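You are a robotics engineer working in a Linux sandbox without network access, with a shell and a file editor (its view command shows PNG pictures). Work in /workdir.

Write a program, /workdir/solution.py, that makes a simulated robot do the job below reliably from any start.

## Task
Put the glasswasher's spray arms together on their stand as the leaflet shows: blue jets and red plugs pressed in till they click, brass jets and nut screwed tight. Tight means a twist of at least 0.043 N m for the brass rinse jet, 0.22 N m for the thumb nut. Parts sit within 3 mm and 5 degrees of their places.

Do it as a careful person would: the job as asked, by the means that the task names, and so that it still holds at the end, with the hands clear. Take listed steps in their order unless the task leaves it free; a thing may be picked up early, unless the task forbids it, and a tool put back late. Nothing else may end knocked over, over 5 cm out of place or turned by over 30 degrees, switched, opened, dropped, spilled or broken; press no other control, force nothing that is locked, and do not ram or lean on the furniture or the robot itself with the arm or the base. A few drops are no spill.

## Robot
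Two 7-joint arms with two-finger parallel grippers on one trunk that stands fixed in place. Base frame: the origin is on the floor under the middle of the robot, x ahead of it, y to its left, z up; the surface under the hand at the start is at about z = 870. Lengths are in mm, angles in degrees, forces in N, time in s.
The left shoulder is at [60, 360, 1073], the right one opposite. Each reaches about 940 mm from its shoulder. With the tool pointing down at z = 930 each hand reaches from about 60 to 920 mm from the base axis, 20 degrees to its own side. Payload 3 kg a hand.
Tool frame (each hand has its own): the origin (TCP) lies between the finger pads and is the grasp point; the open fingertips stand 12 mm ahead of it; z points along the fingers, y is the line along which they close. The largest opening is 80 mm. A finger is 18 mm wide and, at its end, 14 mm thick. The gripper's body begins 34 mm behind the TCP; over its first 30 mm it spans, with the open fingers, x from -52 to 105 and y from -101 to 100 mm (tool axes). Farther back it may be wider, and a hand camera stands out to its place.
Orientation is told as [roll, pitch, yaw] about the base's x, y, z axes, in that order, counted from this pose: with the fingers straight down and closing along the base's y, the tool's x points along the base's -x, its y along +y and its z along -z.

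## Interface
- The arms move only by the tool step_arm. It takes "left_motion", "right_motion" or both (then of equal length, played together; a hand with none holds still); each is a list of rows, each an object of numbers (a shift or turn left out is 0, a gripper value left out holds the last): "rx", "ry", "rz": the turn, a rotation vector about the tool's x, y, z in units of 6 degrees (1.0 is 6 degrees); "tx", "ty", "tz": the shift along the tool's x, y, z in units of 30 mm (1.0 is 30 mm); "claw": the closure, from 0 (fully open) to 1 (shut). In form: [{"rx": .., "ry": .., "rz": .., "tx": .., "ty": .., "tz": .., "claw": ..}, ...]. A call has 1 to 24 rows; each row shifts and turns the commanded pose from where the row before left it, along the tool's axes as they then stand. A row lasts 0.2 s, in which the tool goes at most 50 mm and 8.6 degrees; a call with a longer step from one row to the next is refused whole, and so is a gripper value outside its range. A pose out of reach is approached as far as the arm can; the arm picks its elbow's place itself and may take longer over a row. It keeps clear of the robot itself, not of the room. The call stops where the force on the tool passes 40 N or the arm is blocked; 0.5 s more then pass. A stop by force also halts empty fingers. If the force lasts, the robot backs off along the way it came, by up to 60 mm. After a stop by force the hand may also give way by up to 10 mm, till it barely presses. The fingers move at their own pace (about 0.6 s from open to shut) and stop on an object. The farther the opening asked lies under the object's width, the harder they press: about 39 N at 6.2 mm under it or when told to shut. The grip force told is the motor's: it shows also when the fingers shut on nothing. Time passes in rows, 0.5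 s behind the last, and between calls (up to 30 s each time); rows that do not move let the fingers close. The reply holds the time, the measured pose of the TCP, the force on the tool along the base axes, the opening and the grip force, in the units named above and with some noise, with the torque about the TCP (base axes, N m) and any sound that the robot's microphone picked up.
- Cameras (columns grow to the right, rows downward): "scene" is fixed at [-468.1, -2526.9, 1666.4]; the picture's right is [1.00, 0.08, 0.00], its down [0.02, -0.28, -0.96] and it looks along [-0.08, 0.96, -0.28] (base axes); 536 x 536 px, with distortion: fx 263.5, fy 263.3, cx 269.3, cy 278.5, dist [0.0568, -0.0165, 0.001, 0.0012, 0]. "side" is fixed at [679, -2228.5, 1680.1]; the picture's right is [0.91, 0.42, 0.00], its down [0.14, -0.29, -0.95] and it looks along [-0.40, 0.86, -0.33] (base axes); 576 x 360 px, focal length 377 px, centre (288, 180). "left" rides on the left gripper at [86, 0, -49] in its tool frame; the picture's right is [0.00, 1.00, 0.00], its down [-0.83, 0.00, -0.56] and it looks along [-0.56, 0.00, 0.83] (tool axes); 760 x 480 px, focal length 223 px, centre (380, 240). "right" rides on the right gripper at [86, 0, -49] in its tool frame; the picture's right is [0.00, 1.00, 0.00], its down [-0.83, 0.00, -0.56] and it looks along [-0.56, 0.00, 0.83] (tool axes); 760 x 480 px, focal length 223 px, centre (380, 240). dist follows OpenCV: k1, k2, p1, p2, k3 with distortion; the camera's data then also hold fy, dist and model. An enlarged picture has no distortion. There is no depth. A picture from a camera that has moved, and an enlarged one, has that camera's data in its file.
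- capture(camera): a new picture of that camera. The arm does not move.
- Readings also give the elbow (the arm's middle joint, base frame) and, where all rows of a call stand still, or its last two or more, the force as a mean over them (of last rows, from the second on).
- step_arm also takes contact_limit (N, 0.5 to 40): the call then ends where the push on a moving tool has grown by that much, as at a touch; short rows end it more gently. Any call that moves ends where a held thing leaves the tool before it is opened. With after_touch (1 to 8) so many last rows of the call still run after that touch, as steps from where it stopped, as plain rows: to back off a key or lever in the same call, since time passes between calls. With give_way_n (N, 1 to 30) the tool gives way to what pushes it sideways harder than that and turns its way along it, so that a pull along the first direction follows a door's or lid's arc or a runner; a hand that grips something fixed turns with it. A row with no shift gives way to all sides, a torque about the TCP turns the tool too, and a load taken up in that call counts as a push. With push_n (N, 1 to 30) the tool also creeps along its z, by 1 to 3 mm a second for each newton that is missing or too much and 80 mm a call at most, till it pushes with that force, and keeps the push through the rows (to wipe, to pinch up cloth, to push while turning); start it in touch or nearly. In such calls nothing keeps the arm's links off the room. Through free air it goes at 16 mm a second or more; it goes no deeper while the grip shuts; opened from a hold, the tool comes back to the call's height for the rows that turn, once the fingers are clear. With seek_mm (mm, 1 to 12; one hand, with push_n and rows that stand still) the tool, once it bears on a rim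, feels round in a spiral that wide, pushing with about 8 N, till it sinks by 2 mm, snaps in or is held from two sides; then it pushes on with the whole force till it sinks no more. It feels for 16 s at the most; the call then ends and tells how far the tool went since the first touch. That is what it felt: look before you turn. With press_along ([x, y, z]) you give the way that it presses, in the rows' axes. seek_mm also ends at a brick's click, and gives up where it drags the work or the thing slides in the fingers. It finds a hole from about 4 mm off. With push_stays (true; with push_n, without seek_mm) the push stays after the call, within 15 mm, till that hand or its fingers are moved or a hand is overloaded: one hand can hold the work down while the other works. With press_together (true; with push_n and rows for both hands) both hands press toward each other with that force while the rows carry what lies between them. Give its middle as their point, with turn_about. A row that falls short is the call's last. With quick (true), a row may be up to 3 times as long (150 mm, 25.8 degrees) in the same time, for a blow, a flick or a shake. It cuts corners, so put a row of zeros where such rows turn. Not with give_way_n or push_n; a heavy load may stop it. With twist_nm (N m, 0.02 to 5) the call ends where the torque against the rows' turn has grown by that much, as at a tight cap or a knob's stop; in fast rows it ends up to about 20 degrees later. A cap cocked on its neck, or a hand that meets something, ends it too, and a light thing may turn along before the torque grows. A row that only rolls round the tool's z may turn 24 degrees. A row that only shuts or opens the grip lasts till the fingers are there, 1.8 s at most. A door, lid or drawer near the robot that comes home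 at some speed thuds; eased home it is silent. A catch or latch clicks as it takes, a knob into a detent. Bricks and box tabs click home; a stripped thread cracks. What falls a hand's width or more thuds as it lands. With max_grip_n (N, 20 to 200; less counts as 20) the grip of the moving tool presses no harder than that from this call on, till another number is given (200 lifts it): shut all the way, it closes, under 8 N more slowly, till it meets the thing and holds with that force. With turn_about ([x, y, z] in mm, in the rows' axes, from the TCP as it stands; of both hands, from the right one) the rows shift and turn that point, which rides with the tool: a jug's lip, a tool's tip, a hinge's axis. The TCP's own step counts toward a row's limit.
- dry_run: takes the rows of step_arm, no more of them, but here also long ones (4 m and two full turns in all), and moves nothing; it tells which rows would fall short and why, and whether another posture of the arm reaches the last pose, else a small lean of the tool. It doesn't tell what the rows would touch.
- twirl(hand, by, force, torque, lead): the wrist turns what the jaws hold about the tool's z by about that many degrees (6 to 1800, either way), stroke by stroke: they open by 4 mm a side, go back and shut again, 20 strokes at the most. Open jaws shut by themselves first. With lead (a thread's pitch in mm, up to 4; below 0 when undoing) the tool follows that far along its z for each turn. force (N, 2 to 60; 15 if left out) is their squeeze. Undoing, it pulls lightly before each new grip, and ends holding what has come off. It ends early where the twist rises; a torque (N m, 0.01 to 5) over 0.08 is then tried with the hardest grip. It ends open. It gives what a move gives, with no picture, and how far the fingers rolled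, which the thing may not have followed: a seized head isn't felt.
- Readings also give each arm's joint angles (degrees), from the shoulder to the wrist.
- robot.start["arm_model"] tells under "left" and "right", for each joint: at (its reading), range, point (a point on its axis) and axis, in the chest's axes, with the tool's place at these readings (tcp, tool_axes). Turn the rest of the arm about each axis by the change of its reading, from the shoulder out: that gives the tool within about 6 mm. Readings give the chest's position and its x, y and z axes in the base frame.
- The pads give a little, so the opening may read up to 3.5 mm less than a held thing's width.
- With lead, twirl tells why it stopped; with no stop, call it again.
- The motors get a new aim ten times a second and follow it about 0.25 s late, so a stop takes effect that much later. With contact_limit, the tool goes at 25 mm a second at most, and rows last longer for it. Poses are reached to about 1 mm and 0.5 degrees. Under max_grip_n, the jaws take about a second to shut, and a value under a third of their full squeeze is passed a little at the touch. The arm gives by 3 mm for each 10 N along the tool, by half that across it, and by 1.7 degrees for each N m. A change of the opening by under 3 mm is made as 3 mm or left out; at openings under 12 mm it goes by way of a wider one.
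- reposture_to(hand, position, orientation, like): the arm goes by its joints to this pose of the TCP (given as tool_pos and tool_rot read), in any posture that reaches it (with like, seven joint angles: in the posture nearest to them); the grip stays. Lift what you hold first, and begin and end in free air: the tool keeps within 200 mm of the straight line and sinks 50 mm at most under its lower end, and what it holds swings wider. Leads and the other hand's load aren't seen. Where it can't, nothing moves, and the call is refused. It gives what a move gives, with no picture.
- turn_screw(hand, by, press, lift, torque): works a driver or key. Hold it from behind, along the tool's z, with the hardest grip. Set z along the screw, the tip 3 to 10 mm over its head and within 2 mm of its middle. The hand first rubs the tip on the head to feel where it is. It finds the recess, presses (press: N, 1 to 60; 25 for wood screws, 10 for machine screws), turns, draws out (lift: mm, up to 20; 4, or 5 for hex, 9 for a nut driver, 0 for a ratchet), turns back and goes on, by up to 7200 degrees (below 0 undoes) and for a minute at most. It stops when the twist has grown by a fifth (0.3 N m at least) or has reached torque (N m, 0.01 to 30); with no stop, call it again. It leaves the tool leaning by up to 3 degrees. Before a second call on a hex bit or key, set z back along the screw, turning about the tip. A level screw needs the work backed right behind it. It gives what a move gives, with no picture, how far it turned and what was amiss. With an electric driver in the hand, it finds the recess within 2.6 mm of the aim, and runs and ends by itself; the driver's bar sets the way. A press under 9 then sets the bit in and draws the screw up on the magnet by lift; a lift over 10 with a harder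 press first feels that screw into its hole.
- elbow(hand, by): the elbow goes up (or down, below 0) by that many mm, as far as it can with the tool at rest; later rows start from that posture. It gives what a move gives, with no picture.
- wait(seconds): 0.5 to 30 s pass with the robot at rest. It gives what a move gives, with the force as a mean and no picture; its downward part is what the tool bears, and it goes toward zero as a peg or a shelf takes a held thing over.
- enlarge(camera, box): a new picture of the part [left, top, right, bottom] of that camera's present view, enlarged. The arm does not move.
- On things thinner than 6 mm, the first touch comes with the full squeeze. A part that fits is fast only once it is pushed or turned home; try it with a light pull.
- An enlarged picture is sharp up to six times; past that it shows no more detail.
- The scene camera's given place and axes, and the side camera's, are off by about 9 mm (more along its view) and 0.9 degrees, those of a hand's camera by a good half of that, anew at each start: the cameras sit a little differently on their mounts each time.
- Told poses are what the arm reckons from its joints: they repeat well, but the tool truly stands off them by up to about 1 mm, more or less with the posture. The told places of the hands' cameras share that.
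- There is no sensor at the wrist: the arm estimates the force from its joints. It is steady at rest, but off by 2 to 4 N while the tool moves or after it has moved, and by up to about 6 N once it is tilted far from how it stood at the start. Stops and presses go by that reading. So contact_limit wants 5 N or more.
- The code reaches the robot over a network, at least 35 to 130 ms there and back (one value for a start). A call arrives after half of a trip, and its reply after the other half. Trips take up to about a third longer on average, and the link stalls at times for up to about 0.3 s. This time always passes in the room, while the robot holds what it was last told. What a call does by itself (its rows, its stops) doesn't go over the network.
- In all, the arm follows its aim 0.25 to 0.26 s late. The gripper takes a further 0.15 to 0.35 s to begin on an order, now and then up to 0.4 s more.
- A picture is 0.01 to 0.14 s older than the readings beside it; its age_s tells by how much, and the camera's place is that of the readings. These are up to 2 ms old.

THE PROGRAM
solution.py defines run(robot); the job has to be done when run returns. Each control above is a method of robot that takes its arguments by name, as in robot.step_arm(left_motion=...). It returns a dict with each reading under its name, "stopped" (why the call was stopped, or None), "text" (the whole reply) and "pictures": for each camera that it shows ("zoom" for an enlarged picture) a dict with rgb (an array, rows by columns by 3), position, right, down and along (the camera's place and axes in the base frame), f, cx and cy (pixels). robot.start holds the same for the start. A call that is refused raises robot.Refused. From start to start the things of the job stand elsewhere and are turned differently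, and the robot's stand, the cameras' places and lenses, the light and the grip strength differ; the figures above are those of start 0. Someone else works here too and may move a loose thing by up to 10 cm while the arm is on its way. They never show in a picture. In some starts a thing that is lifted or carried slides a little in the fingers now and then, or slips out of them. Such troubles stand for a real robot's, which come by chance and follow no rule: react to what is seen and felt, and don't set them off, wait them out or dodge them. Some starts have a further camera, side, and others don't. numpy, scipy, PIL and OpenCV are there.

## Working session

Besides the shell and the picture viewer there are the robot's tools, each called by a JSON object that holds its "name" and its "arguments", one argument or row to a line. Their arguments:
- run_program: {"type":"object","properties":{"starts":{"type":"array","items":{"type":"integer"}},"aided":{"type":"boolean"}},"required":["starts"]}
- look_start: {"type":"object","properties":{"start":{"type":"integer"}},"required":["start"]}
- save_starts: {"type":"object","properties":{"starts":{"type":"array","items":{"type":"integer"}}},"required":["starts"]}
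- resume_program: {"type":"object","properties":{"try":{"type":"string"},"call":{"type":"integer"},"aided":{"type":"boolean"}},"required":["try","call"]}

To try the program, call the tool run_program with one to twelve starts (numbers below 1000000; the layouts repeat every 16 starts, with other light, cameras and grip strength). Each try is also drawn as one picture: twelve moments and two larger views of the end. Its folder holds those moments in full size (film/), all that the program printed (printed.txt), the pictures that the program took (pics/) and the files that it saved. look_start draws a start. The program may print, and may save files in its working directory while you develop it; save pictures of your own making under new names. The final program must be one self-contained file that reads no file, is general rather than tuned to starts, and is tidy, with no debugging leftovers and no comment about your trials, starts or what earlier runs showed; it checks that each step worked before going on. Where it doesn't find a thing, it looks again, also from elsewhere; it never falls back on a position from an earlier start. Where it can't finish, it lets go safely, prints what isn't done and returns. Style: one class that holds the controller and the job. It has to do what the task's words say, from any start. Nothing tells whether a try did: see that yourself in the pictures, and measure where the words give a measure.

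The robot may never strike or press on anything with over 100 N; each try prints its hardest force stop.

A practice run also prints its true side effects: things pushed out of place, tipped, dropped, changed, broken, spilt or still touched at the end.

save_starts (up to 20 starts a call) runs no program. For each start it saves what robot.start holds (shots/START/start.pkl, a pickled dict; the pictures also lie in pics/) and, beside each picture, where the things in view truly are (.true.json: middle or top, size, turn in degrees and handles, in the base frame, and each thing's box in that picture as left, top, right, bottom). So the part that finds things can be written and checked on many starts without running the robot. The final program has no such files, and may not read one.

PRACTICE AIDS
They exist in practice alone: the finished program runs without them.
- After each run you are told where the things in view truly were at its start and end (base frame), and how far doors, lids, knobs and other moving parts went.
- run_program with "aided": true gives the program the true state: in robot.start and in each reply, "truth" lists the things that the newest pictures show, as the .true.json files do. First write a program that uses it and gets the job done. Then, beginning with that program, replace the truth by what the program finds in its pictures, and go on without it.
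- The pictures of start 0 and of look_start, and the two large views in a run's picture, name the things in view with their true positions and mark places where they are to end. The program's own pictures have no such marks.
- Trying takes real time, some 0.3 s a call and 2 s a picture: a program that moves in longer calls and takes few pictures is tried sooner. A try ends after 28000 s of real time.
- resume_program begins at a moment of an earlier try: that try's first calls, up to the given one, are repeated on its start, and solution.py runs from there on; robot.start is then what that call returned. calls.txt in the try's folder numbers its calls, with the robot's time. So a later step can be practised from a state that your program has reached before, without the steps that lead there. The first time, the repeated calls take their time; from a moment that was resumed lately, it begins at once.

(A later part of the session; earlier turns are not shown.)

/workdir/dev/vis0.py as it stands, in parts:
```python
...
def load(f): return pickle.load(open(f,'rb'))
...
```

View /workdir/my/v.png

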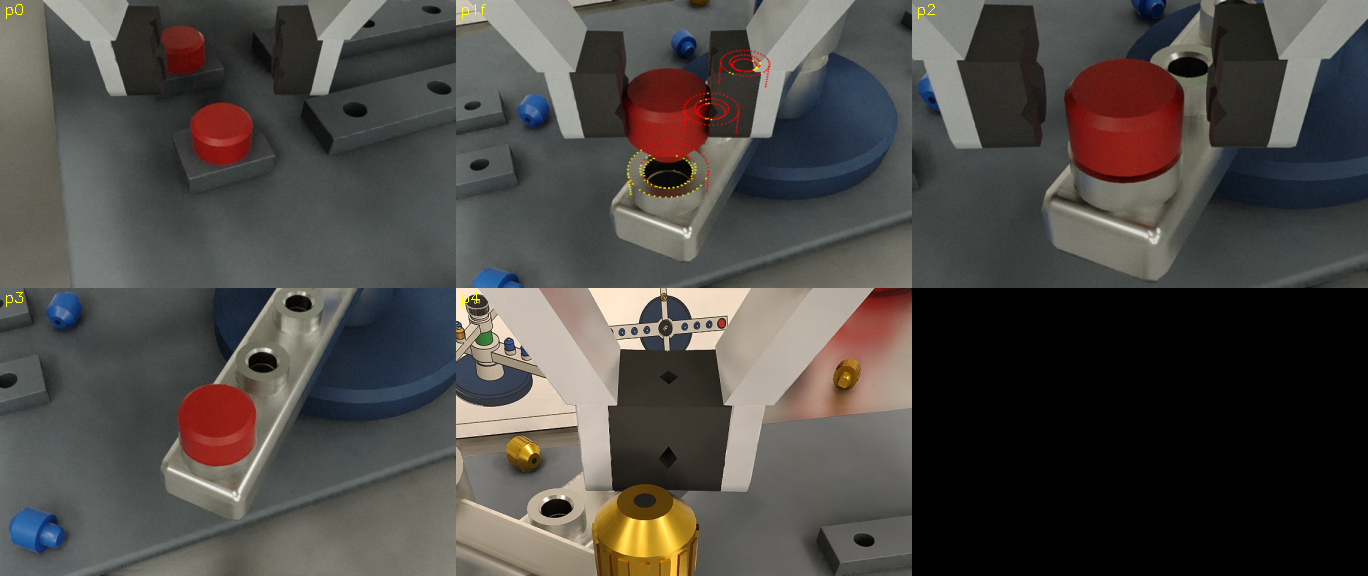

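```bash
cd /workdir; ls; ls dev runs shots; cat dev/base.py; cat dev/vis0.py
```

```text
dev
my
pics
runs
shots
solution.py
start0
dev:
base.py
e1.py
e2.py
e3.py
e4.py
e5.py
e6.py
fit0.py
mk.sh
mont.py
t1.py
t2.py
t3.py
vis0.py

runs:
002_start0
003_start0
004_start0
005_start0
006_start0
007_start0
008_start0
009_start0
010_start0
011_start0
012_start0
013_start0
014_start0
015_start0
015_start1
015_start2
015_start3
015_start4
015_start5
016_start0

shots:
0
1
10
11
12
13
14
15
2
3
4
5
6
7
8
9
import math, pickle, time
import numpy as np, cv2
from scipy.spatial.transform import Rotation as Rot
np.set_printoptions(precision=2, suppress=True, linewidth=160)
R0 = np.diag([-1.0, 1.0, -1.0])
def rpy(r=0,p=0,y=0): return Rot.from_euler('xyz',[r,p,y],degrees=True).as_matrix()@R0
def to_rpy(R): return Rot.from_matrix(R@R0).as_euler('xyz',degrees=True)
def rv(v): return Rot.from_rotvec(np.asarray(v,float),degrees=True).as_matrix()
def unit(v): v=np.asarray(v,float); return v/np.linalg.norm(v)
def proj(pic,P):
    d=np.asarray(P,float)-pic['position']
    z=d@pic['along']
    return np.stack([pic['cx']+pic['f']*(d@pic['right'])/z, pic['cy']+pic['f']*(d@pic['down'])/z],-1)
class B:
    def __init__(s,robot):
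        s.r=robot; s.last=dict(robot.start); s.n=0; s.pics=dict(robot.start.get('pictures',{})); s.log=[]
    def call(s,name,**k):
        o=getattr(s.r,name)(**k)
        if name!='dry_run':
            s.last.update(o); s.pics.update(o.get('pictures') or {})
        return o
    def pose(s,h): return np.array(s.last[h+'_tool_pos'],float), rpy(*s.last[h+'_tool_rot'])
    def rows(s,h,way,claw=None,mm=45.,deg=8.):
        p,R=s.pose(h); out=[]
        for (p1,R1) in way:
            p1=np.asarray(p1,float)
            w=Rot.from_matrix(R.T@R1).as_rotvec(degrees=True)
            n=max(1,math.ceil(np.linalg.norm(p1-p)/mm),math.ceil(np.linalg.norm(w)/deg))
            d=(p1-p)/n
            for i in range(n):
                t=R.T@d/30
                row=dict(tx=t[0],ty=t[1],tz=t[2],rx=w[0]/n/6,ry=w[1]/n/6,rz=w[2]/n/6)
                if claw is not None: row['claw']=claw
                out.append({k:float(v) for k,v in row.items()}); R=R@rv(w/n)
            p=p1
        return out
    def go(s,h,p,R=None,claw=None,mm=45.,deg=8.,**k):
        if R is None: R=s.pose(h)[1]
        rows=s.rows(h,[(p,R)],claw,mm,deg)
        for i in range(0,len(rows),24):
            o=s.call('step_arm',**{h+'_motion':rows[i:i+24]},**k)
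            if o['stopped']: break
        q,Q=s.pose(h)
        print('go',h,np.asarray(p),'err',q-p,Rot.from_matrix(Q@R.T).as_rotvec(degrees=True),'F',s.last[h+'_force'],'w',s.last[h+'_gripper_width'],o['stopped'],'t',s.last['time_s'])
        return o
    def grip(s,h,w,**k):
        o=s.call('step_arm',**{h+'_motion':[dict(claw=float(1-w/80))]},**k)
        print('grip',h,w,'->',s.last[h+'_gripper_width'],s.last[h+'_finger_force'],s.last[h+'_force'],o['stopped'])
        return o
    def zoom_box(s,h,box,name=None):
        pic=s.call('enlarge',camera=h,box=[int(round(b)) for b in box])['pictures']['zoom']
        if name: s.save(pic,name)
        return pic
    def save(s,pic,name):
        cv2.imwrite(name+'.png',pic['rgb'][:,:,::-1]); pickle.dump(pic,open(name+'.pkl','wb'))
    def cam(s,h):
        p,R=s.pose(h)
        return dict(position=p+R@np.array([86,0,-49.]),right=R@np.array([0,1.,0]),down=R@unit([-0.8274,0,-0.5616]),along=R@unit([-0.5616,0,0.8274]),f=222.7,cx=380.,cy=240.)
    def zoom_at(s,h,P,z=6,name=None):
        u,v=proj(s.cam(h),P); w,hh=380/z,240/z
        u=min(max(u,w),760-w); v=min(max(v,hh),480-hh)
        return s.zoom_box(h,[u-w,v-hh,u+w,v+hh],name)
def keep(b,h,name,pic):
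    pic=dict(pic); pic['tool']=b.pose(h); pic['width']=b.last[h+'_gripper_width']; pic['joints']=b.last[h+'_joint angles']; pic['hand']=h
    b.save(pic,name)
class X(B):
    def __init__(s,robot):
        B.__init__(s,robot); s.yaw={h:s.last[h+'_tool_rot'][2] for h in('left','right')}
    def state(s,h):
        r=np.array(s.last[h+'_tool_rot'],float); r[2]+=360*round((s.yaw[h]-r[2])/360); return np.r_[s.last[h+'_tool_pos'],r]
    def mv(s,h,*way,mm=40.,deg=7.,tag='',**k):
        a=s.state(h); pts=[a]
        for w in way:
            w=np.r_[w,a[len(w):]].astype(float); d=w-a; L=np.linalg.norm(d[:3])
            n=max(1,math.ceil(L/mm),math.ceil(np.linalg.norm(d[3:])/deg))
            ts=list((np.arange(n)+1)/n)
            if L>8: e=min(3/L,1/n); ts=[t*(1-e) for t in ts]+[1]
            pts+=[a+d*t for t in ts]; a=w
        s.yaw[h]=a[5]; rows=[]
        for p,q in zip(pts,pts[1:]):
            R=rpy(*p[3:]); t=R.T@(q[:3]-p[:3])/30; w=Rot.from_matrix(R.T@rpy(*q[3:])).as_rotvec(degrees=True)/6
            rows.append(dict(zip(('tx','ty','tz','rx','ry','rz'),map(float,np.r_[t,w]))))
        for i in range(0,len(rows),24):
            o=s.call('step_arm',**{h+'_motion':rows[i:i+24]},**k)
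            if o['stopped']: break
        print(tag,'mv',h,a,'err',s.state(h)-a,'F',s.last[h+'_force'],'w',s.last[h+'_gripper_width'],o['stopped'],s.extra(o))
        return o
    def extra(s,o): return {k:v for k,v in o.items() if not k.startswith(('left_','right_','chest','pictures','text','truth','stopped')) and 'joints allow' not in k}
    def z(s,h,P,zz,n): keep(s,h,n,s.zoom_at(h,P,zz))
    def tr(s,*names):
        for t in s.last.get('truth',[]):
            if any(n in t['name'] for n in names): print('   truth',t['name'],t['centre'],t['yaw'],t['tilt'],t['foot_top_z'])
import numpy as np, cv2, pickle, math
from scipy.spatial.transform import Rotation as Rot
np.set_printoptions(precision=2, suppress=True, linewidth=170)
def rv(v): return Rot.from_rotvec(np.asarray(v,float),degrees=True).as_matrix()
def unit(v): v=np.asarray(v,float); return v/np.linalg.norm(v,axis=-1,keepdims=True)
def T(R=np.eye(3),p=(0,0,0)):
    M=np.eye(4); M[:3,:3]=R; M[:3,3]=p; return M
def inv(M): return T(M[:3,:3].T,-M[:3,:3].T@M[:3,3])
def app(M,P): return np.asarray(P)@M[:3,:3].T+M[:3,3]
def twist(x): return T(rv(x[3:6]),x[:3])
A=math.radians(34.17)
MOUNT=T(np.array([[0,1,0],[-math.cos(A),0,-math.sin(A)],[-math.sin(A),0,math.cos(A)]]).T,[86,0,-49])
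def told(pic):
    R=np.array([pic['right'],pic['down'],pic['along']]).T
    u,_,vt=np.linalg.svd(R)
    return T(u@vt,pic['position'])
def px(pic,Pc): return Pc[...,:2]/Pc[...,2:]*pic['f']+[pic['cx']-.5,pic['cy']-.5]
def load(f): return pickle.load(open(f,'rb'))
def ray(pic,C,uv): return C[:3,:3]@np.array([(uv[0]+.5-pic['cx'])/pic['f'],(uv[1]+.5-pic['cy'])/pic['f'],1])
def onz(pic,C,uv,z):
    d=ray(pic,C,uv); return C[:3,3]+d*(z-C[2,3])/d[2]
```

```bash
cd /workdir; cat dev/fit0.py; ls runs/007_start0 runs/008_start0 runs/010_start0; cat dev/mont.py; nproc; python -c "import numpy, scipy, cv2; print(numpy.__version__, scipy.__version__, cv2.__version__)"
```

```text
from vis0 import *
from scipy.optimize import least_squares
class Lathe:
    """profile: closed polygon of (r,z), counter-clockwise."""
    def __init__(s,prof,at=(0,0,0),skip=()):
        s.prof=np.array(prof,float); s.at=np.array(at,float); s.skip=skip
        s.z0=s.prof[:,1].min()-1
        g=np.zeros((int((np.ptp(s.prof[:,1])+2)*10),int(s.prof[:,0].max()*10+10)),np.uint8)
        cv2.fillPoly(g,[np.round((s.prof-[0,s.z0])*160).astype(np.int32)],1,shift=4)
        s.grid=cv2.erode(g,np.ones((5,5),np.uint8))>0
    def inside(s,P):
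        Q=P-s.at; i=np.clip(((Q[...,2]-s.z0)*10+.5).astype(int),0,s.grid.shape[0]-1); j=np.minimum((np.hypot(Q[...,0],Q[...,1])*10+.5).astype(int),s.grid.shape[1]-1)
        return s.grid[i,j]
    def edges(s,eye):
        e=eye-s.at; out=[]; n=len(s.prof)
        for i,(r,z) in enumerate(s.prof):
            if r>0 and i not in s.skip:
                for a in np.linspace(0,2*np.pi,int(24+2*r),endpoint=False): out.append((i,i,0,a))
            j=(i+1)%n; r2,z2=s.prof[j]
            if z2>z and (i not in s.skip or j not in s.skip):
                c=(r+(r2-r)/(z2-z)*(e[2]-z))/np.hypot(e[0],e[1])
                if abs(c)<1:
                    m=int(min(max(3,(z2-z)*1.2),25))
                    for sg in (-1,1):
                        for t in (np.arange(m)+.5)/m: out.append((i,j,t,np.arctan2(e[1],e[0])+sg*np.arccos(c)))
        return np.array(out)
    def points(s,E,prof=None):
        prof=s.prof if prof is None else prof
        i,j,t,a=E[:,0].astype(int),E[:,1].astype(int),E[:,2:3],E[:,3]
        rz=prof[i]*(1-t)+prof[j]*t; d=prof[j]-prof[i]
        P=np.c_[rz[:,0]*np.cos(a),rz[:,0]*np.sin(a),rz[:,1]]+s.at
        D=np.where((i==j)[:,None],np.c_[-np.sin(a),np.cos(a),0*a],np.c_[d[:,0]*np.cos(a),d[:,0]*np.sin(a),d[:,1]])
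        return P,unit(D)
def visible(parts,P,eye):
    d=unit(eye-P); t=np.r_[np.arange(.4,12,.4),np.arange(12,140,1.5)]
    Q=P[:,None]+d[:,None]*t[None,:,None]; hid=np.zeros(len(P),bool)
    for p in parts: hid|=p.inside(Q).any(1)
    return ~hid
def feat(pic):
    if 'F' not in pic: pic['F']=cv2.GaussianBlur(np.sqrt(pic['rgb'].astype(np.float32))*16,(0,0),.8)
    return pic['F']
def search(pic,uv,nrm,L):
    s=np.arange(-L-1,L+1.01,.5); tan=np.c_[-nrm[:,1],nrm[:,0]]; v=0
    for k in (-1.5,0,1.5):
        q=(uv[:,None]+nrm[:,None]*s[None,:,None]+tan[:,None]*k).astype(np.float32)
        v=v+cv2.remap(feat(pic),q[...,0],q[...,1],cv2.INTER_LINEAR,borderMode=cv2.BORDER_REPLICATE)/3
    g=np.linalg.norm(v[:,2:]-v[:,:-2],axis=2); s=s[1:-1]
    pk=(g[:,1:-1]>=g[:,2:])&(g[:,1:-1]>g[:,:-2])
    k=np.argmax(g[:,1:-1]*pk*np.exp(-(s[1:-1]/L)**2*1.5),1)+1; r=np.arange(len(uv))
    a,b,c=g[r,k-1],g[r,k],g[r,k+1]
    off=s[k]+.5*np.clip((a-c)/(2*(a-2*b+c)-1e-6),-.5,.5)
    return off,np.clip((b-3)/10,0,1)*pk[r,k-1]
def observe(pic,parts,M,L):
    eye=inv(M)[:3,3]; out=[]
    for part in parts:
        E=part.edges(eye); P,D=part.points(E); Pc=app(M,P); uv=px(pic,Pc)
        ok=(Pc[:,2]>20)&(uv[:,0]>3)&(uv[:,0]<756)&(uv[:,1]>3)&(uv[:,1]<476)
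        if not ok.any(): continue
        ok[ok]=visible(parts,P[ok],eye)
        if not ok.any(): continue
        E,P,D,uv=E[ok],P[ok],D[ok],uv[ok]
        t=unit(px(pic,app(M,P+.1*D))-uv); n=np.c_[t[:,1],-t[:,0]]
        off,w=search(pic,uv,n,L)
        out.append((part,E,uv+n*off[:,None],n,w,uv))
    return out
def draw(pic,obs,im=None):
    im=pic['rgb'][:,:,::-1].copy() if im is None else im
    for part,E,q,n,w,uv in obs:
        for a,b,ww in zip(uv,q,w):
            cv2.circle(im,tuple(np.round(a*16).astype(int)),12,(0,0,255) if ww<.3 or np.linalg.norm(a-b)>1.5 else (0,255,255),-1,cv2.LINE_AA,4)
    return im
def tile(ims,cols,sc,name='/workdir/my/v.png',flip=True):
    ims=[cv2.resize(np.ascontiguousarray(i[::-1,::-1] if flip else i),None,fx=sc,fy=sc,interpolation=cv2.INTER_AREA) for i in ims]
    while len(ims)%cols: ims.append(0*ims[0])
    cv2.imwrite(name,np.vstack([np.hstack(ims[i:i+cols]) for i in range(0,len(ims),cols)]))
CAL={'right':np.array([4.06,-0.67,-1.51,-0.2,0.05,-0.3])}
def cam(p,d=None): return T(p['tool'][1],p['tool'][0])@MOUNT@twist(CAL[p['hand']] if d is None else d)
def rect(p,O,ex,ey,xr,yr,s,step=5,C=None):
    C=cam(p) if C is None else C
    xs=np.arange(xr[0],xr[1],1/s); ys=np.arange(yr[1],yr[0],-1/s)
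    P=np.asarray(O,float)+xs[None,:,None]*np.asarray(ex,float)+ys[:,None,None]*np.asarray(ey,float)
    uv=px(p,app(inv(C),P)).astype(np.float32)
    im=cv2.remap(p['rgb'][:,:,::-1].copy(),uv[...,0],uv[...,1],cv2.INTER_LINEAR); ov=im.copy()
    for x in range(int(np.ceil(xr[0]/step))*step,int(xr[1]),step):
        u=int(round((x-xr[0])*s)); cv2.line(ov,(u,0),(u,9999),(0,255,255),1); cv2.putText(im,str(x),(u+1,10),0,.33,(0,0,255))
    for y in range(int(np.ceil(yr[0]/step))*step,int(yr[1]),step):
        v=int(round((yr[1]-y)*s)); cv2.line(ov,(0,v),(9999,v),(0,255,255),1); cv2.putText(im,str(y),(0,v-1),0,.33,(0,0,255))
    return cv2.addWeighted(im,.75,ov,.25,0)
def side(p,O,xr,yr,s,step=5):
    d=unit((np.asarray(O)-cam(p)[:3,3])*[1,1,0]); return rect(p,[O[0],O[1],0],[d[1],-d[0],0],[0,0,1],xr,yr,s,step)
def dimfit(pics,parts,pose,x0,sig,free,Ls=(12,8,5,4,3),nuis=.3):
    """free: list of (name, [(part,vertex,coord),...]); vertex=-1 -> offset coordinate with sign"""
    n=len(x0); m=len(free); X=np.r_[x0,np.zeros(m+3*len(pics))]
    Mf=lambda X,k: inv(T(p=X[n+m+3*k:n+m+3*k+3])@cam(pics[k]))@pose(X[:n],k)
    for L in Ls:
        obs=[observe(p,parts,Mf(X,k),L) for k,p in enumerate(pics)]
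        def profs(X):
            pr={id(p):p.prof.copy() for p in parts}
            for (nm,l),d in zip(free,X[n:n+m]):
                for p,v,c in l: pr[id(p)][v,c]+=d
            return pr
        def res(X):
            o=[X[n+m:]/nuis*3,(X[:n]-x0)/sig*3,X[n:n+m]*2]; pr=profs(X)
            for k,p in enumerate(pics):
                for part,E,q,nn,w,uv in obs[k]:
                    r=((px(p,app(Mf(X,k),part.points(E,pr[id(part)])[0]))-q)*nn).sum(1); o.append(w*r/(1+(r/(L/4))**2)**.35)
            return np.concatenate(o)
        X=least_squares(res,X,max_nfev=12).x; pr=profs(X)
        for p in parts: p.__init__(pr[id(p)],p.at,p.skip)
        X[n:n+m]=0
    print('pose',X[:n]); print('nuis',X[n+m:])
    print({nm:round(float(l[0][0].prof[l[0][1],l[0][2]]),2) for nm,l in free})
    return [draw(p,observe(p,parts,Mf(X,k),3)) for k,p in enumerate(pics)]
CAL['left']=np.array([-2.83,-0.78,1.19,-0.47,0.24,0.12])
L8=lambda n: load(f'/workdir/runs/008_start0/{n}.pkl')
runs/007_start0:
c0_0.pkl
c0_0.png
c0_1.pkl
c0_1.png
c0_2.pkl
c0_2.png
c1_0.pkl
c1_0.png
c1_1.pkl
c1_1.png
c1_2.pkl
c1_2.png
c2_0.pkl
c2_0.png
c2_1.pkl
c2_1.png
c2_2.pkl
c2_2.png
c3_0.pkl
c3_0.png
c3_1.pkl
c3_1.png
c3_2.pkl
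c3_2.png
c4_0.pkl
c4_0.png
c4_1.pkl
c4_1.png
c4_2.pkl
c4_2.png
c5_0.pkl
c5_0.png
c5_1.pkl
c5_1.png
c5_2.pkl
c5_2.png
c6_0.pkl
c6_0.png
c6_1.pkl
c6_1.png
c6_2.pkl
c6_2.png
c7_0.pkl
c7_0.png
c7_1.pkl
c7_1.png
c7_2.pkl
c7_2.png
calls.txt
f0_0.pkl
f0_0.png
f20_0.pkl
f20_0.png
f20_2.pkl
f20_2.png
f50_0.pkl
f50_0.png
f50_2.pkl
f50_2.png
f80_0.pkl
f80_0.png
f80_2.pkl
f80_2.png
film
film.png
p0.pkl
p0.png
p1.pkl
p1.png
p2.pkl
p2.png
pics
printed.txt
solution.py

runs/008_start0:
bj0.pkl
bj0.png
bj1.pkl
bj1.png
bj2.pkl
bj2.png
calls.txt
f20_0.pkl
f20_0.png
f20_2.pkl
f20_2.png
f80_0.pkl
f80_0.png
f80_2.pkl
f80_2.png
film
film.png
lc0.pkl
lc0.png
lc1.pkl
lc1.png
lc2.pkl
lc2.png
lc3.pkl
lc3.png
lc4.pkl
lc4.png
lc5.pkl
lc5.png
na0.pkl
na0.png
na1.pkl
na1.png
na2.pkl
na2.png
na3.pkl
na3.png
na4.pkl
na4.png
na5.pkl
na5.png
na6.pkl
na6.png
nut0.pkl
nut0.png
nut1.pkl
nut1.png
nut2.pkl
nut2.png
pics
pj0.pkl
pj0.png
pj1.pkl
pj1.png
pj2.pkl
pj2.png
pj3.pkl
pj3.png
pj4.pkl
pj4.png
pl0.pkl
pl0.png
pl1.pkl
pl1.png
pl2.pkl
pl2.png
printed.txt
solution.py
st0.pkl
st0.png
st1.pkl
st1.png
st2.pkl
st2.png
st3.pkl
st3.png
st4.pkl
st4.png
st5.pkl
st5.png
wa0.pkl
wa0.png
wa1.pkl
wa1.png
wa2.pkl
wa2.png
wa3.pkl
wa3.png
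wa4.pkl
wa4.png
wa5.pkl
wa5.png
wa6.pkl
wa6.png
wa7.pkl
wa7.png

runs/010_start0:
calls.txt
film
film.png
j0.pkl
j0.png
j1.pkl
j1.png
j2.pkl
j2.png
j3.pkl
j3.png
j4.pkl
j4.png
j5.pkl
j5.png
pics
printed.txt
r0.pkl
r0.png
r1.pkl
r1.png
r2.pkl
r2.png
r3.pkl
r3.png
solution.py
w0.pkl
w0.png
w1.pkl
w1.png
w2.pkl
w2.png
w3.pkl
w3.png
w4.pkl
w4.png
w5.pkl
w5.png
import sys,cv2,glob,numpy as np,os
# usage: mont.py rundir|last cols scale flip names...
d=sys.argv[1]
if d=='last': d=sorted(glob.glob('/workdir/runs/*'))[-1]
cols=int(sys.argv[2]); sc=float(sys.argv[3]); flip=int(sys.argv[4]); ims=[]
for n in sys.argv[5:]:
    for f in sorted(glob.glob(os.path.join(d,n+'.png'))):
        im=cv2.imread(f)
        if flip: im=im[::-1,::-1].copy()
        im=cv2.resize(im,(int(760*sc),int(480*sc)),interpolation=cv2.INTER_AREA if sc<1 else cv2.INTER_CUBIC)
        cv2.putText(im,os.path.basename(f)[:-4],(4,14),0,0.5,(0,255,255),1); ims.append(im)
while len(ims)%cols: ims.append(np.zeros_like(ims[0]))
cv2.imwrite('/workdir/my/v.png',np.vstack([np.hstack(ims[i:i+cols]) for i in range(0,len(ims),cols)]))
print(d,len(ims))
2
2.3.5 1.16.1 4.12.0
```

```bash
cd /workdir; cat dev/t3.py; cat dev/e6.py; ls shots/0 shots/0/pics; python - <<'E'
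import json
d=json.load(open('shots/0/pics/'+[f for f in __import__('os').listdir('shots/0/pics') if 'right.true' in f][0]))
for t in (d if isinstance(d,list) else d.get('things',d)): print(t)
E
```

```text
from fit0 import *
ims=[]
for f in ('007_start0/f80','007_start0/f20','008_start0/f80','008_start0/f20'):
    p=load(f'/workdir/runs/{f}.pkl'); print(f,p['f'],p['cx'],p['cy'],p['width'],p.get('hand'))
    im=p['rgb'][:,:,::-1].copy(); h='right' if '007' in f else 'left'
    M=inv(MOUNT@twist(CAL[h]))
    for s in(1,-1):
        for y in (0,9.4,14.2):
            for x in (8.75,-8.75):
                for z in (-5.3,12.3):
                    u=px(p,app(M,np.array([x,s*(p['width']/2+y),z]))); cv2.circle(im,tuple(np.round(u*16).astype(int)),24,(0,255,255) if x>0 else (0,0,255),-1,cv2.LINE_AA,4)
    ims.append(im)
tile(ims,2,1.0)
BRASS=[(0,-5.5),(3,-5.5),(4,-4.3),(4,0),(7.5,0),(7.5,10),(4,13.5),(0,13.5)]
def shot(b,h,P,zz,n):
    b.z(h,P,zz,n); return load(n+'.pkl')
def fit(pics,parts,pose,x0,sig,Ls,name):
    X=np.array(x0,float)
    for L in Ls:
        obs=[observe(p,parts,inv(cam(p))@pose(X),L) for p in pics]
        def res(x):
            o=[(x-x0)/sig*3]
            for k,p in enumerate(pics):
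                M=inv(cam(p))@pose(x)
                for part,E,q,nn,w,uv in obs[k]:
                    r=((px(p,app(M,part.points(E)[0]))-q)*nn).sum(1); o.append(w*r/(1+(r/(L/4))**2)**.35)
            return np.concatenate(o)
        X=least_squares(res,X,max_nfev=8).x
    cv2.imwrite(name+'f.png',draw(pics[0],observe(pics[0],parts,inv(cam(pics[0]))@pose(X),3))); print('fit',name,X); return X
def narrow(b,h,P,name,g=90):
    p=shot(b,h,P,2,name)
    hub=[(8.5,0),(17,0),(17,16),(10,16),(8.5,14.5)]; sock=[(4.35,11),(7.5,11),(7.5,18.7),(5,18.7),(4.35,18)]
    parts=[Lathe(hub,skip=(0,1))]+[Lathe(sock,(s*d,0,0),skip=(0,1)) for s in(1,-1) for d in (62,132)]
    pose=lambda x:T(rv([0,0,x[3]])@rv([0,x[4],0]),x[:3])
    return pose(fit([p],parts,pose,np.array([705.3,25,970,g,0]),np.array([.2,.2,.2,3,3]),(16,10,6,4,3),name))
def show(b,h,o): print(b.state(h),b.last[h+'_force'],b.last[h+'_wrist_torque'],b.last[h+'_gripper_width'],o['stopped'],b.extra(o))
def run(robot):
    b=X(robot); S=np.array([705.3,25.0]); h='left'
    b.grip(h,32); b.mv(h,[715,325,1000,0,0,-20]); b.mv(h,[715,325,925]); b.z(h,[715,325,887],2.5,'p0'); b.mv(h,[715,325,901],contact_limit=6); b.grip(h,5)
    K=np.array([705.6-136*.7071,24.3+136*.7071,949.3])
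    b.mv(h,[715,325,1000]); b.mv(h,[K[0],K[1],1000,0,0,-20]); b.mv(h,[K[0],K[1],K[2]+14+12]); p=shot(b,h,K+[0,0,8],3,'p1')
    hub=[(8.3,0),(22.9,0),(22.9,22.2),(9.9,22.2),(8.3,20.7)]; sock=[(4.3,15),(8.5,15),(8.5,23.2),(5.3,23.2),(4.3,22.3)]; ps=[(6.7,15),(11,15),(11,23.2),(7.6,23.2),(6.7,22.3)]
    parts=[Lathe(sock,(d,0,0),skip=(0,1)) for d in (75.5,105.5)]+[Lathe(ps,(136,0,0),skip=(0,1))]
    pose=lambda x:T(rv([0,0,x[3]]),x[:3]); x=fit([p],parts,pose,np.array([705.5,24.5,926,135]),np.array([.3,.3,.2,2]),(20,14,10,6,4,3),'p1'); K=app(pose(x),[136,0,23.2])
    b.mv(h,[K[0],K[1],K[2]+14+9]); b.mv(h,[K[0],K[1],K[2]+15.5],mm=1.5); b.grip(h,30); b.z(h,K,4,'p2'); b.mv(h,[K[0],K[1],K[2]+45]); b.grip(h,0); b.mv(h,[K[0],K[1],K[2]+26])
    b.call('step_arm',left_motion=[dict(tz=5/30)]*3)
    for i in range(14):
        o=b.call('step_arm',left_motion=[dict(tz=2/30)])
        print(b.state(h),b.last[h+'_force'],o['stopped'],b.extra(o))
        if b.last[h+'_force'][2]>33 or o['stopped'] or 'heard' in o: break
    b.tr('wide'); b.call('step_arm',left_motion=[dict(tz=-10/30)]*7); b.z(h,K,4,'p3'); b.tr('wide','plug')
    b.mv(h,[560,250,1050,0,-30,-40]); b.mv(h,[560,250,1045]); p,R=b.pose(h); rs=np.random.RandomState(0)
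    for i in range(16):
        d=rs.uniform(-1,1,3)*[1.5,1.5,12] if i%2 else rs.uniform(-1,1,3)*[15,15,20]; n=[1,3,6][i%3]; t=R.T@d/30/n; p=p+d
        b.call('step_arm',left_motion=[dict(tx=t[0],ty=t[1],tz=t[2])]*n); print('dead',n,d,b.pose(h)[0]-p)
    b.mv(h,[400,330,1150,0,0,0])
    h='right'; K=np.array([705.1,-37.2,988.5])
    b.grip(h,24); b.mv(h,[K[0],K[1],1020,0,0,0]); b.mv(h,[K[0],K[1],1005.5],contact_limit=6)
    for tq in (0.045,0.065,0.08,0.11,0.15,0.2,0.28,0.4):
        o=b.call('twirl',hand=h,by=1500 if tq<.05 else 120,force=15,torque=tq,lead=1.25); print(tq); show(b,h,o)
        if 'heard' in o: break
    b.z(h,K,4,'p4')
shots/0:
pics
start.pkl

shots/0/pics:
000_left.json
000_left.png
000_left.true.json
000_right.json
000_right.png
000_right.true.json
000_scene.json
000_scene.png
000_scene.true.json
000_side.json
000_side.png
000_side.true.json
{'name': 'thrust ring', 'centre': [710.0, -100.0, 891.0], 'size': [36.0, 36.0, 8.0], 'yaw': -90.0, 'tilt': 0, 'foot_top_z': [887.0, 895.0], 'box': [421, 257, 438, 272]}
{'name': 'wide wash arm', 'centre': [846.0, 256.0, 889.0], 'size': [302.0, 46.0, 23.0], 'yaw': -82.0, 'tilt': 0, 'foot_top_z': [878.0, 901.0], 'box': [500, 293, 632, 317]}
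{'name': 'spacer sleeve', 'centre': [710.0, -165.0, 889.0], 'size': [27.0, 27.0, 22.0], 'yaw': -90.0, 'tilt': 0, 'foot_top_z': [878.0, 900.0], 'box': [393, 256, 406, 272]}
{'name': 'narrow rinse arm', 'centre': [840.0, -155.0, 887.0], 'size': [290.0, 34.0, 19.0], 'yaw': -90.0, 'tilt': 0, 'foot_top_z': [878.0, 897.0], 'box': [343, 295, 459, 309]}
{'name': 'spindle washer', 'centre': [710.0, -225.0, 888.0], 'size': [28.0, 28.0, 3.0], 'yaw': -90.0, 'tilt': 0, 'foot_top_z': [887.0, 890.0], 'box': [365, 258, 378, 269]}
{'name': 'push-in jet', 'centre': [643.0, 241.0, 885.0], 'size': [15.0, 15.0, 20.0], 'yaw': 26.0, 'tilt': 90, 'foot_top_z': [878.0, 893.0], 'box': [596, 232, 608, 242]}
{'name': 'push-in jet', 'centre': [633.0, 287.0, 885.0], 'size': [15.0, 15.0, 20.0], 'yaw': 180.0, 'tilt': 90, 'foot_top_z': [878.0, 893.0], 'box': [620, 229, 634, 239]}
{'name': 'push-in jet', 'centre': [758.0, 161.0, 885.0], 'size': [15.0, 15.0, 20.0], 'yaw': -103.0, 'tilt': 90, 'foot_top_z': [878.0, 893.0], 'box': [534, 275, 544, 283]}
{'name': 'push-in jet', 'centre': [640.0, 184.0, 885.0], 'size': [15.0, 15.0, 20.0], 'yaw': 179.0, 'tilt': 90, 'foot_top_z': [878.0, 893.0], 'box': [569, 232, 581, 241]}
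{'name': 'push-in jet', 'centre': [608.0, 220.0, 879.0], 'size': [15.0, 15.0, 20.0], 'yaw': -159.0, 'tilt': 114, 'foot_top_z': [867.0, 891.0], 'box': [593, 216, 604, 226]}
{'name': 'push-in jet', 'centre': [794.0, 54.0, 885.0], 'size': [15.0, 15.0, 20.0], 'yaw': 173.0, 'tilt': 90, 'foot_top_z': [878.0, 893.0], 'box': [485, 286, 492, 294]}
{'name': 'flush plug', 'centre': [715.0, 325.0, 889.0], 'size': [21.0, 21.0, 16.0], 'yaw': -90.0, 'tilt': 0, 'foot_top_z': [881.0, 897.0], 'box': [616, 262, 631, 272]}
{'name': 'flush plug', 'centre': [770.0, 325.0, 889.0], 'size': [21.0, 21.0, 16.0], 'yaw': -90.0, 'tilt': 0, 'foot_top_z': [881.0, 897.0], 'box': [602, 280, 616, 289]}
{'name': 'brass rinse jet', 'centre': [863.0, 14.0, 885.0], 'size': [15.0, 15.0, 19.0], 'yaw': -146.0, 'tilt': 90, 'foot_top_z': [878.0, 893.0], 'box': [462, 305, 469, 312]}
{'name': 'brass rinse jet', 'centre': [929.0, -193.0, 877.0], 'size': [15.0, 15.0, 19.0], 'yaw': -35.0, 'tilt': 90, 'foot_top_z': [870.0, 885.0], 'box': [382, 318, 388, 325]}
{'name': 'brass rinse jet', 'centre': [622.0, -242.0, 885.0], 'size': [15.0, 15.0, 19.0], 'yaw': -81.0, 'tilt': 90, 'foot_top_z': [878.0, 893.0], 'box': [357, 224, 368, 232]}
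```

View /workdir/runs/016_start0/film.png

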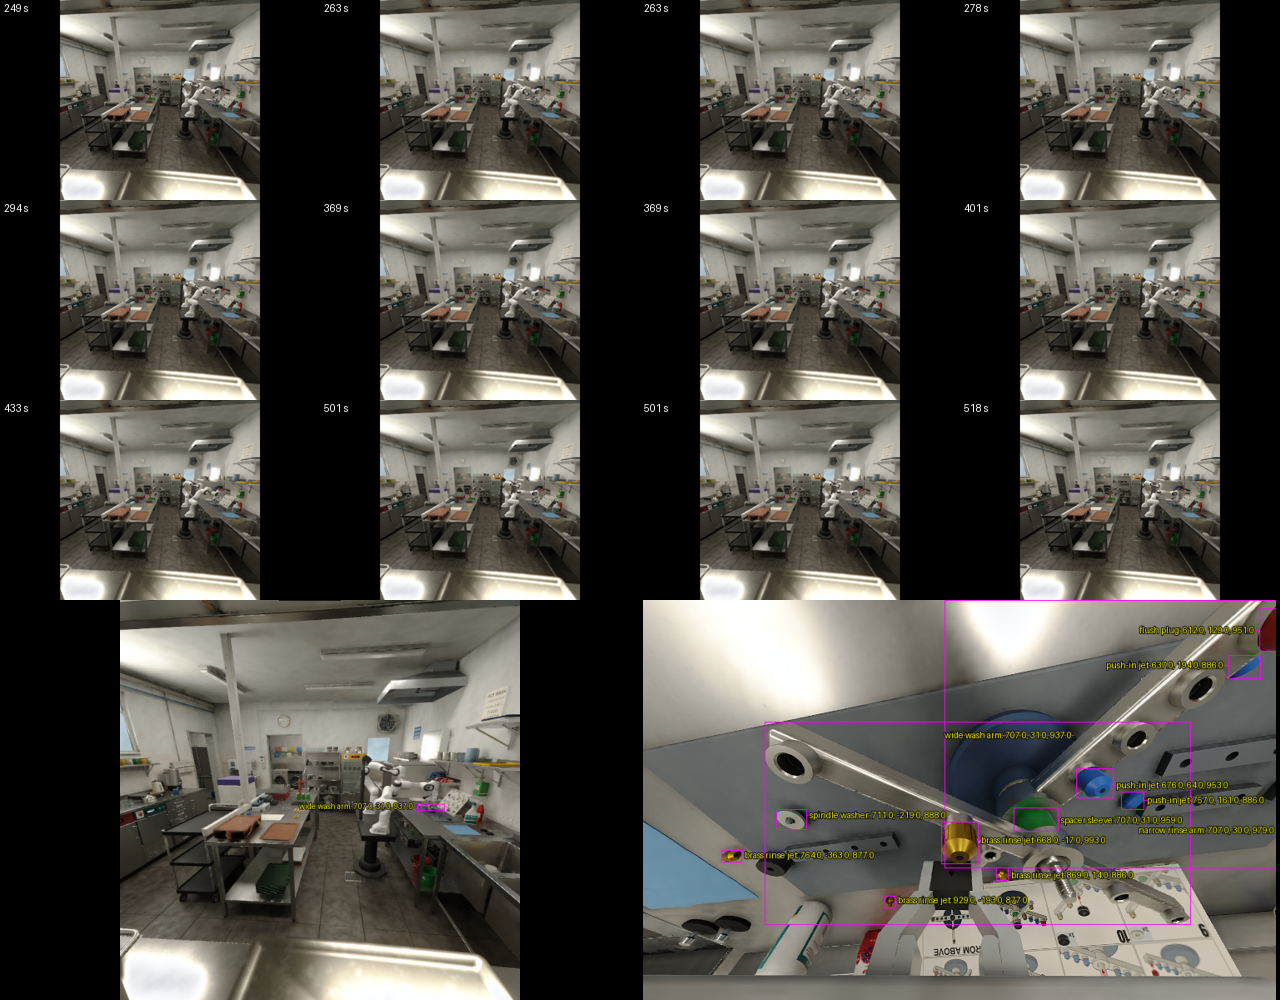

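```bash
cd /workdir/dev; sed -i "s#('007_start0/f80','007_start0/f20','008_start0/f80','008_start0/f20')#('007_start0/f80_0','007_start0/f20_0','008_start0/f80_0','008_start0/f20_0','007_start0/f20_2','008_start0/f20_2')#" t3.py; python t3.py; cat ../runs/007_start0/solution.py | tail -30
```

```text
007_start0/f80_0 890.7 884.0 -248.0 79.9 right
007_start0/f20_0 890.7 568.0 -248.0 20.0 right
008_start0/f80_0 890.7 884.0 -248.0 79.9 left
008_start0/f20_0 890.7 568.0 -248.0 20.5 left
007_start0/f20_2 890.7 192.0 -248.0 20.0 right
008_start0/f20_2 890.7 192.0 -248.0 20.5 left
    for i in range(4): b.call('step_arm',right_motion=[dict(tz=-1/30),{},{},{}]); show('z-1 hold')
    for i in range(3):
        b.call('step_arm',right_motion=[dict(tx=1.),{},{},{}]); show('x+30 hold')
        b.call('step_arm',right_motion=[dict(tx=-1.),{},{},{}]); show('x-30 hold')
    for i in range(3):
        b.call('step_arm',right_motion=[dict(tx=1.)]); show('x+30')
        b.call('step_arm',right_motion=[dict(tx=-1.)]); show('x-30')
    for i in range(4): b.go(h,[650,-200,1000],rpy(0,0,0))
    k=0
    for p,r in (([740,-180,1000],(0,0,0)),([720,-180,960],(0,-25,0)),([700,-200,1000],(0,25,0)),([720,-150,1050],(0,0,60)),([720,-220,1000],(0,0,-60)),([700,-150,1060],(20,0,30)),([700,-230,1000],(-25,0,0)),([720,-200,1060],(0,-10,110))):
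        b.go(h,p,rpy(*r)); b.call('wait',seconds=0.5)
        keep(b,h,f'c{k}_0',b.call('capture',camera=h)['pictures'][h])
        keep(b,h,f'c{k}_1',b.zoom_at(h,[760,-190,887],2.5))
        keep(b,h,f'c{k}_2',b.zoom_at(h,[700,10,930],2))
        k+=1
    b.go(h,[520,-200,1000],rpy(0,0,0))
    for w in (80,50,20,0):
        b.grip(h,w); b.call('wait',seconds=0.5)
        p,R=b.pose(h)
        for sgn in (-1,1):
            keep(b,h,f'f{w}_{sgn+1}',b.zoom_at(h,p+R@[0,sgn*(w/2+8),-5],4))
            if w==0: break
    b.go(h,[560,-60,1080],rpy(0,0,0)); b.grip(h,80)
    b.go('left',[560,90,1060],rpy(0,-65,-90))
    keep(b,'left','p0',b.zoom_at('left',[560,-60,1130],2))
    keep(b,'left','p1',b.zoom_at('left',[560,-100,1080],6))
    print(b.pose(h))
    b.go(h,[560,-60,1080],rpy(0,0,35))
    keep(b,'left','p2',b.zoom_at('left',b.pose(h)[0]+b.pose(h)[1]@[0,-40,0],6))
    print(b.pose(h))
```

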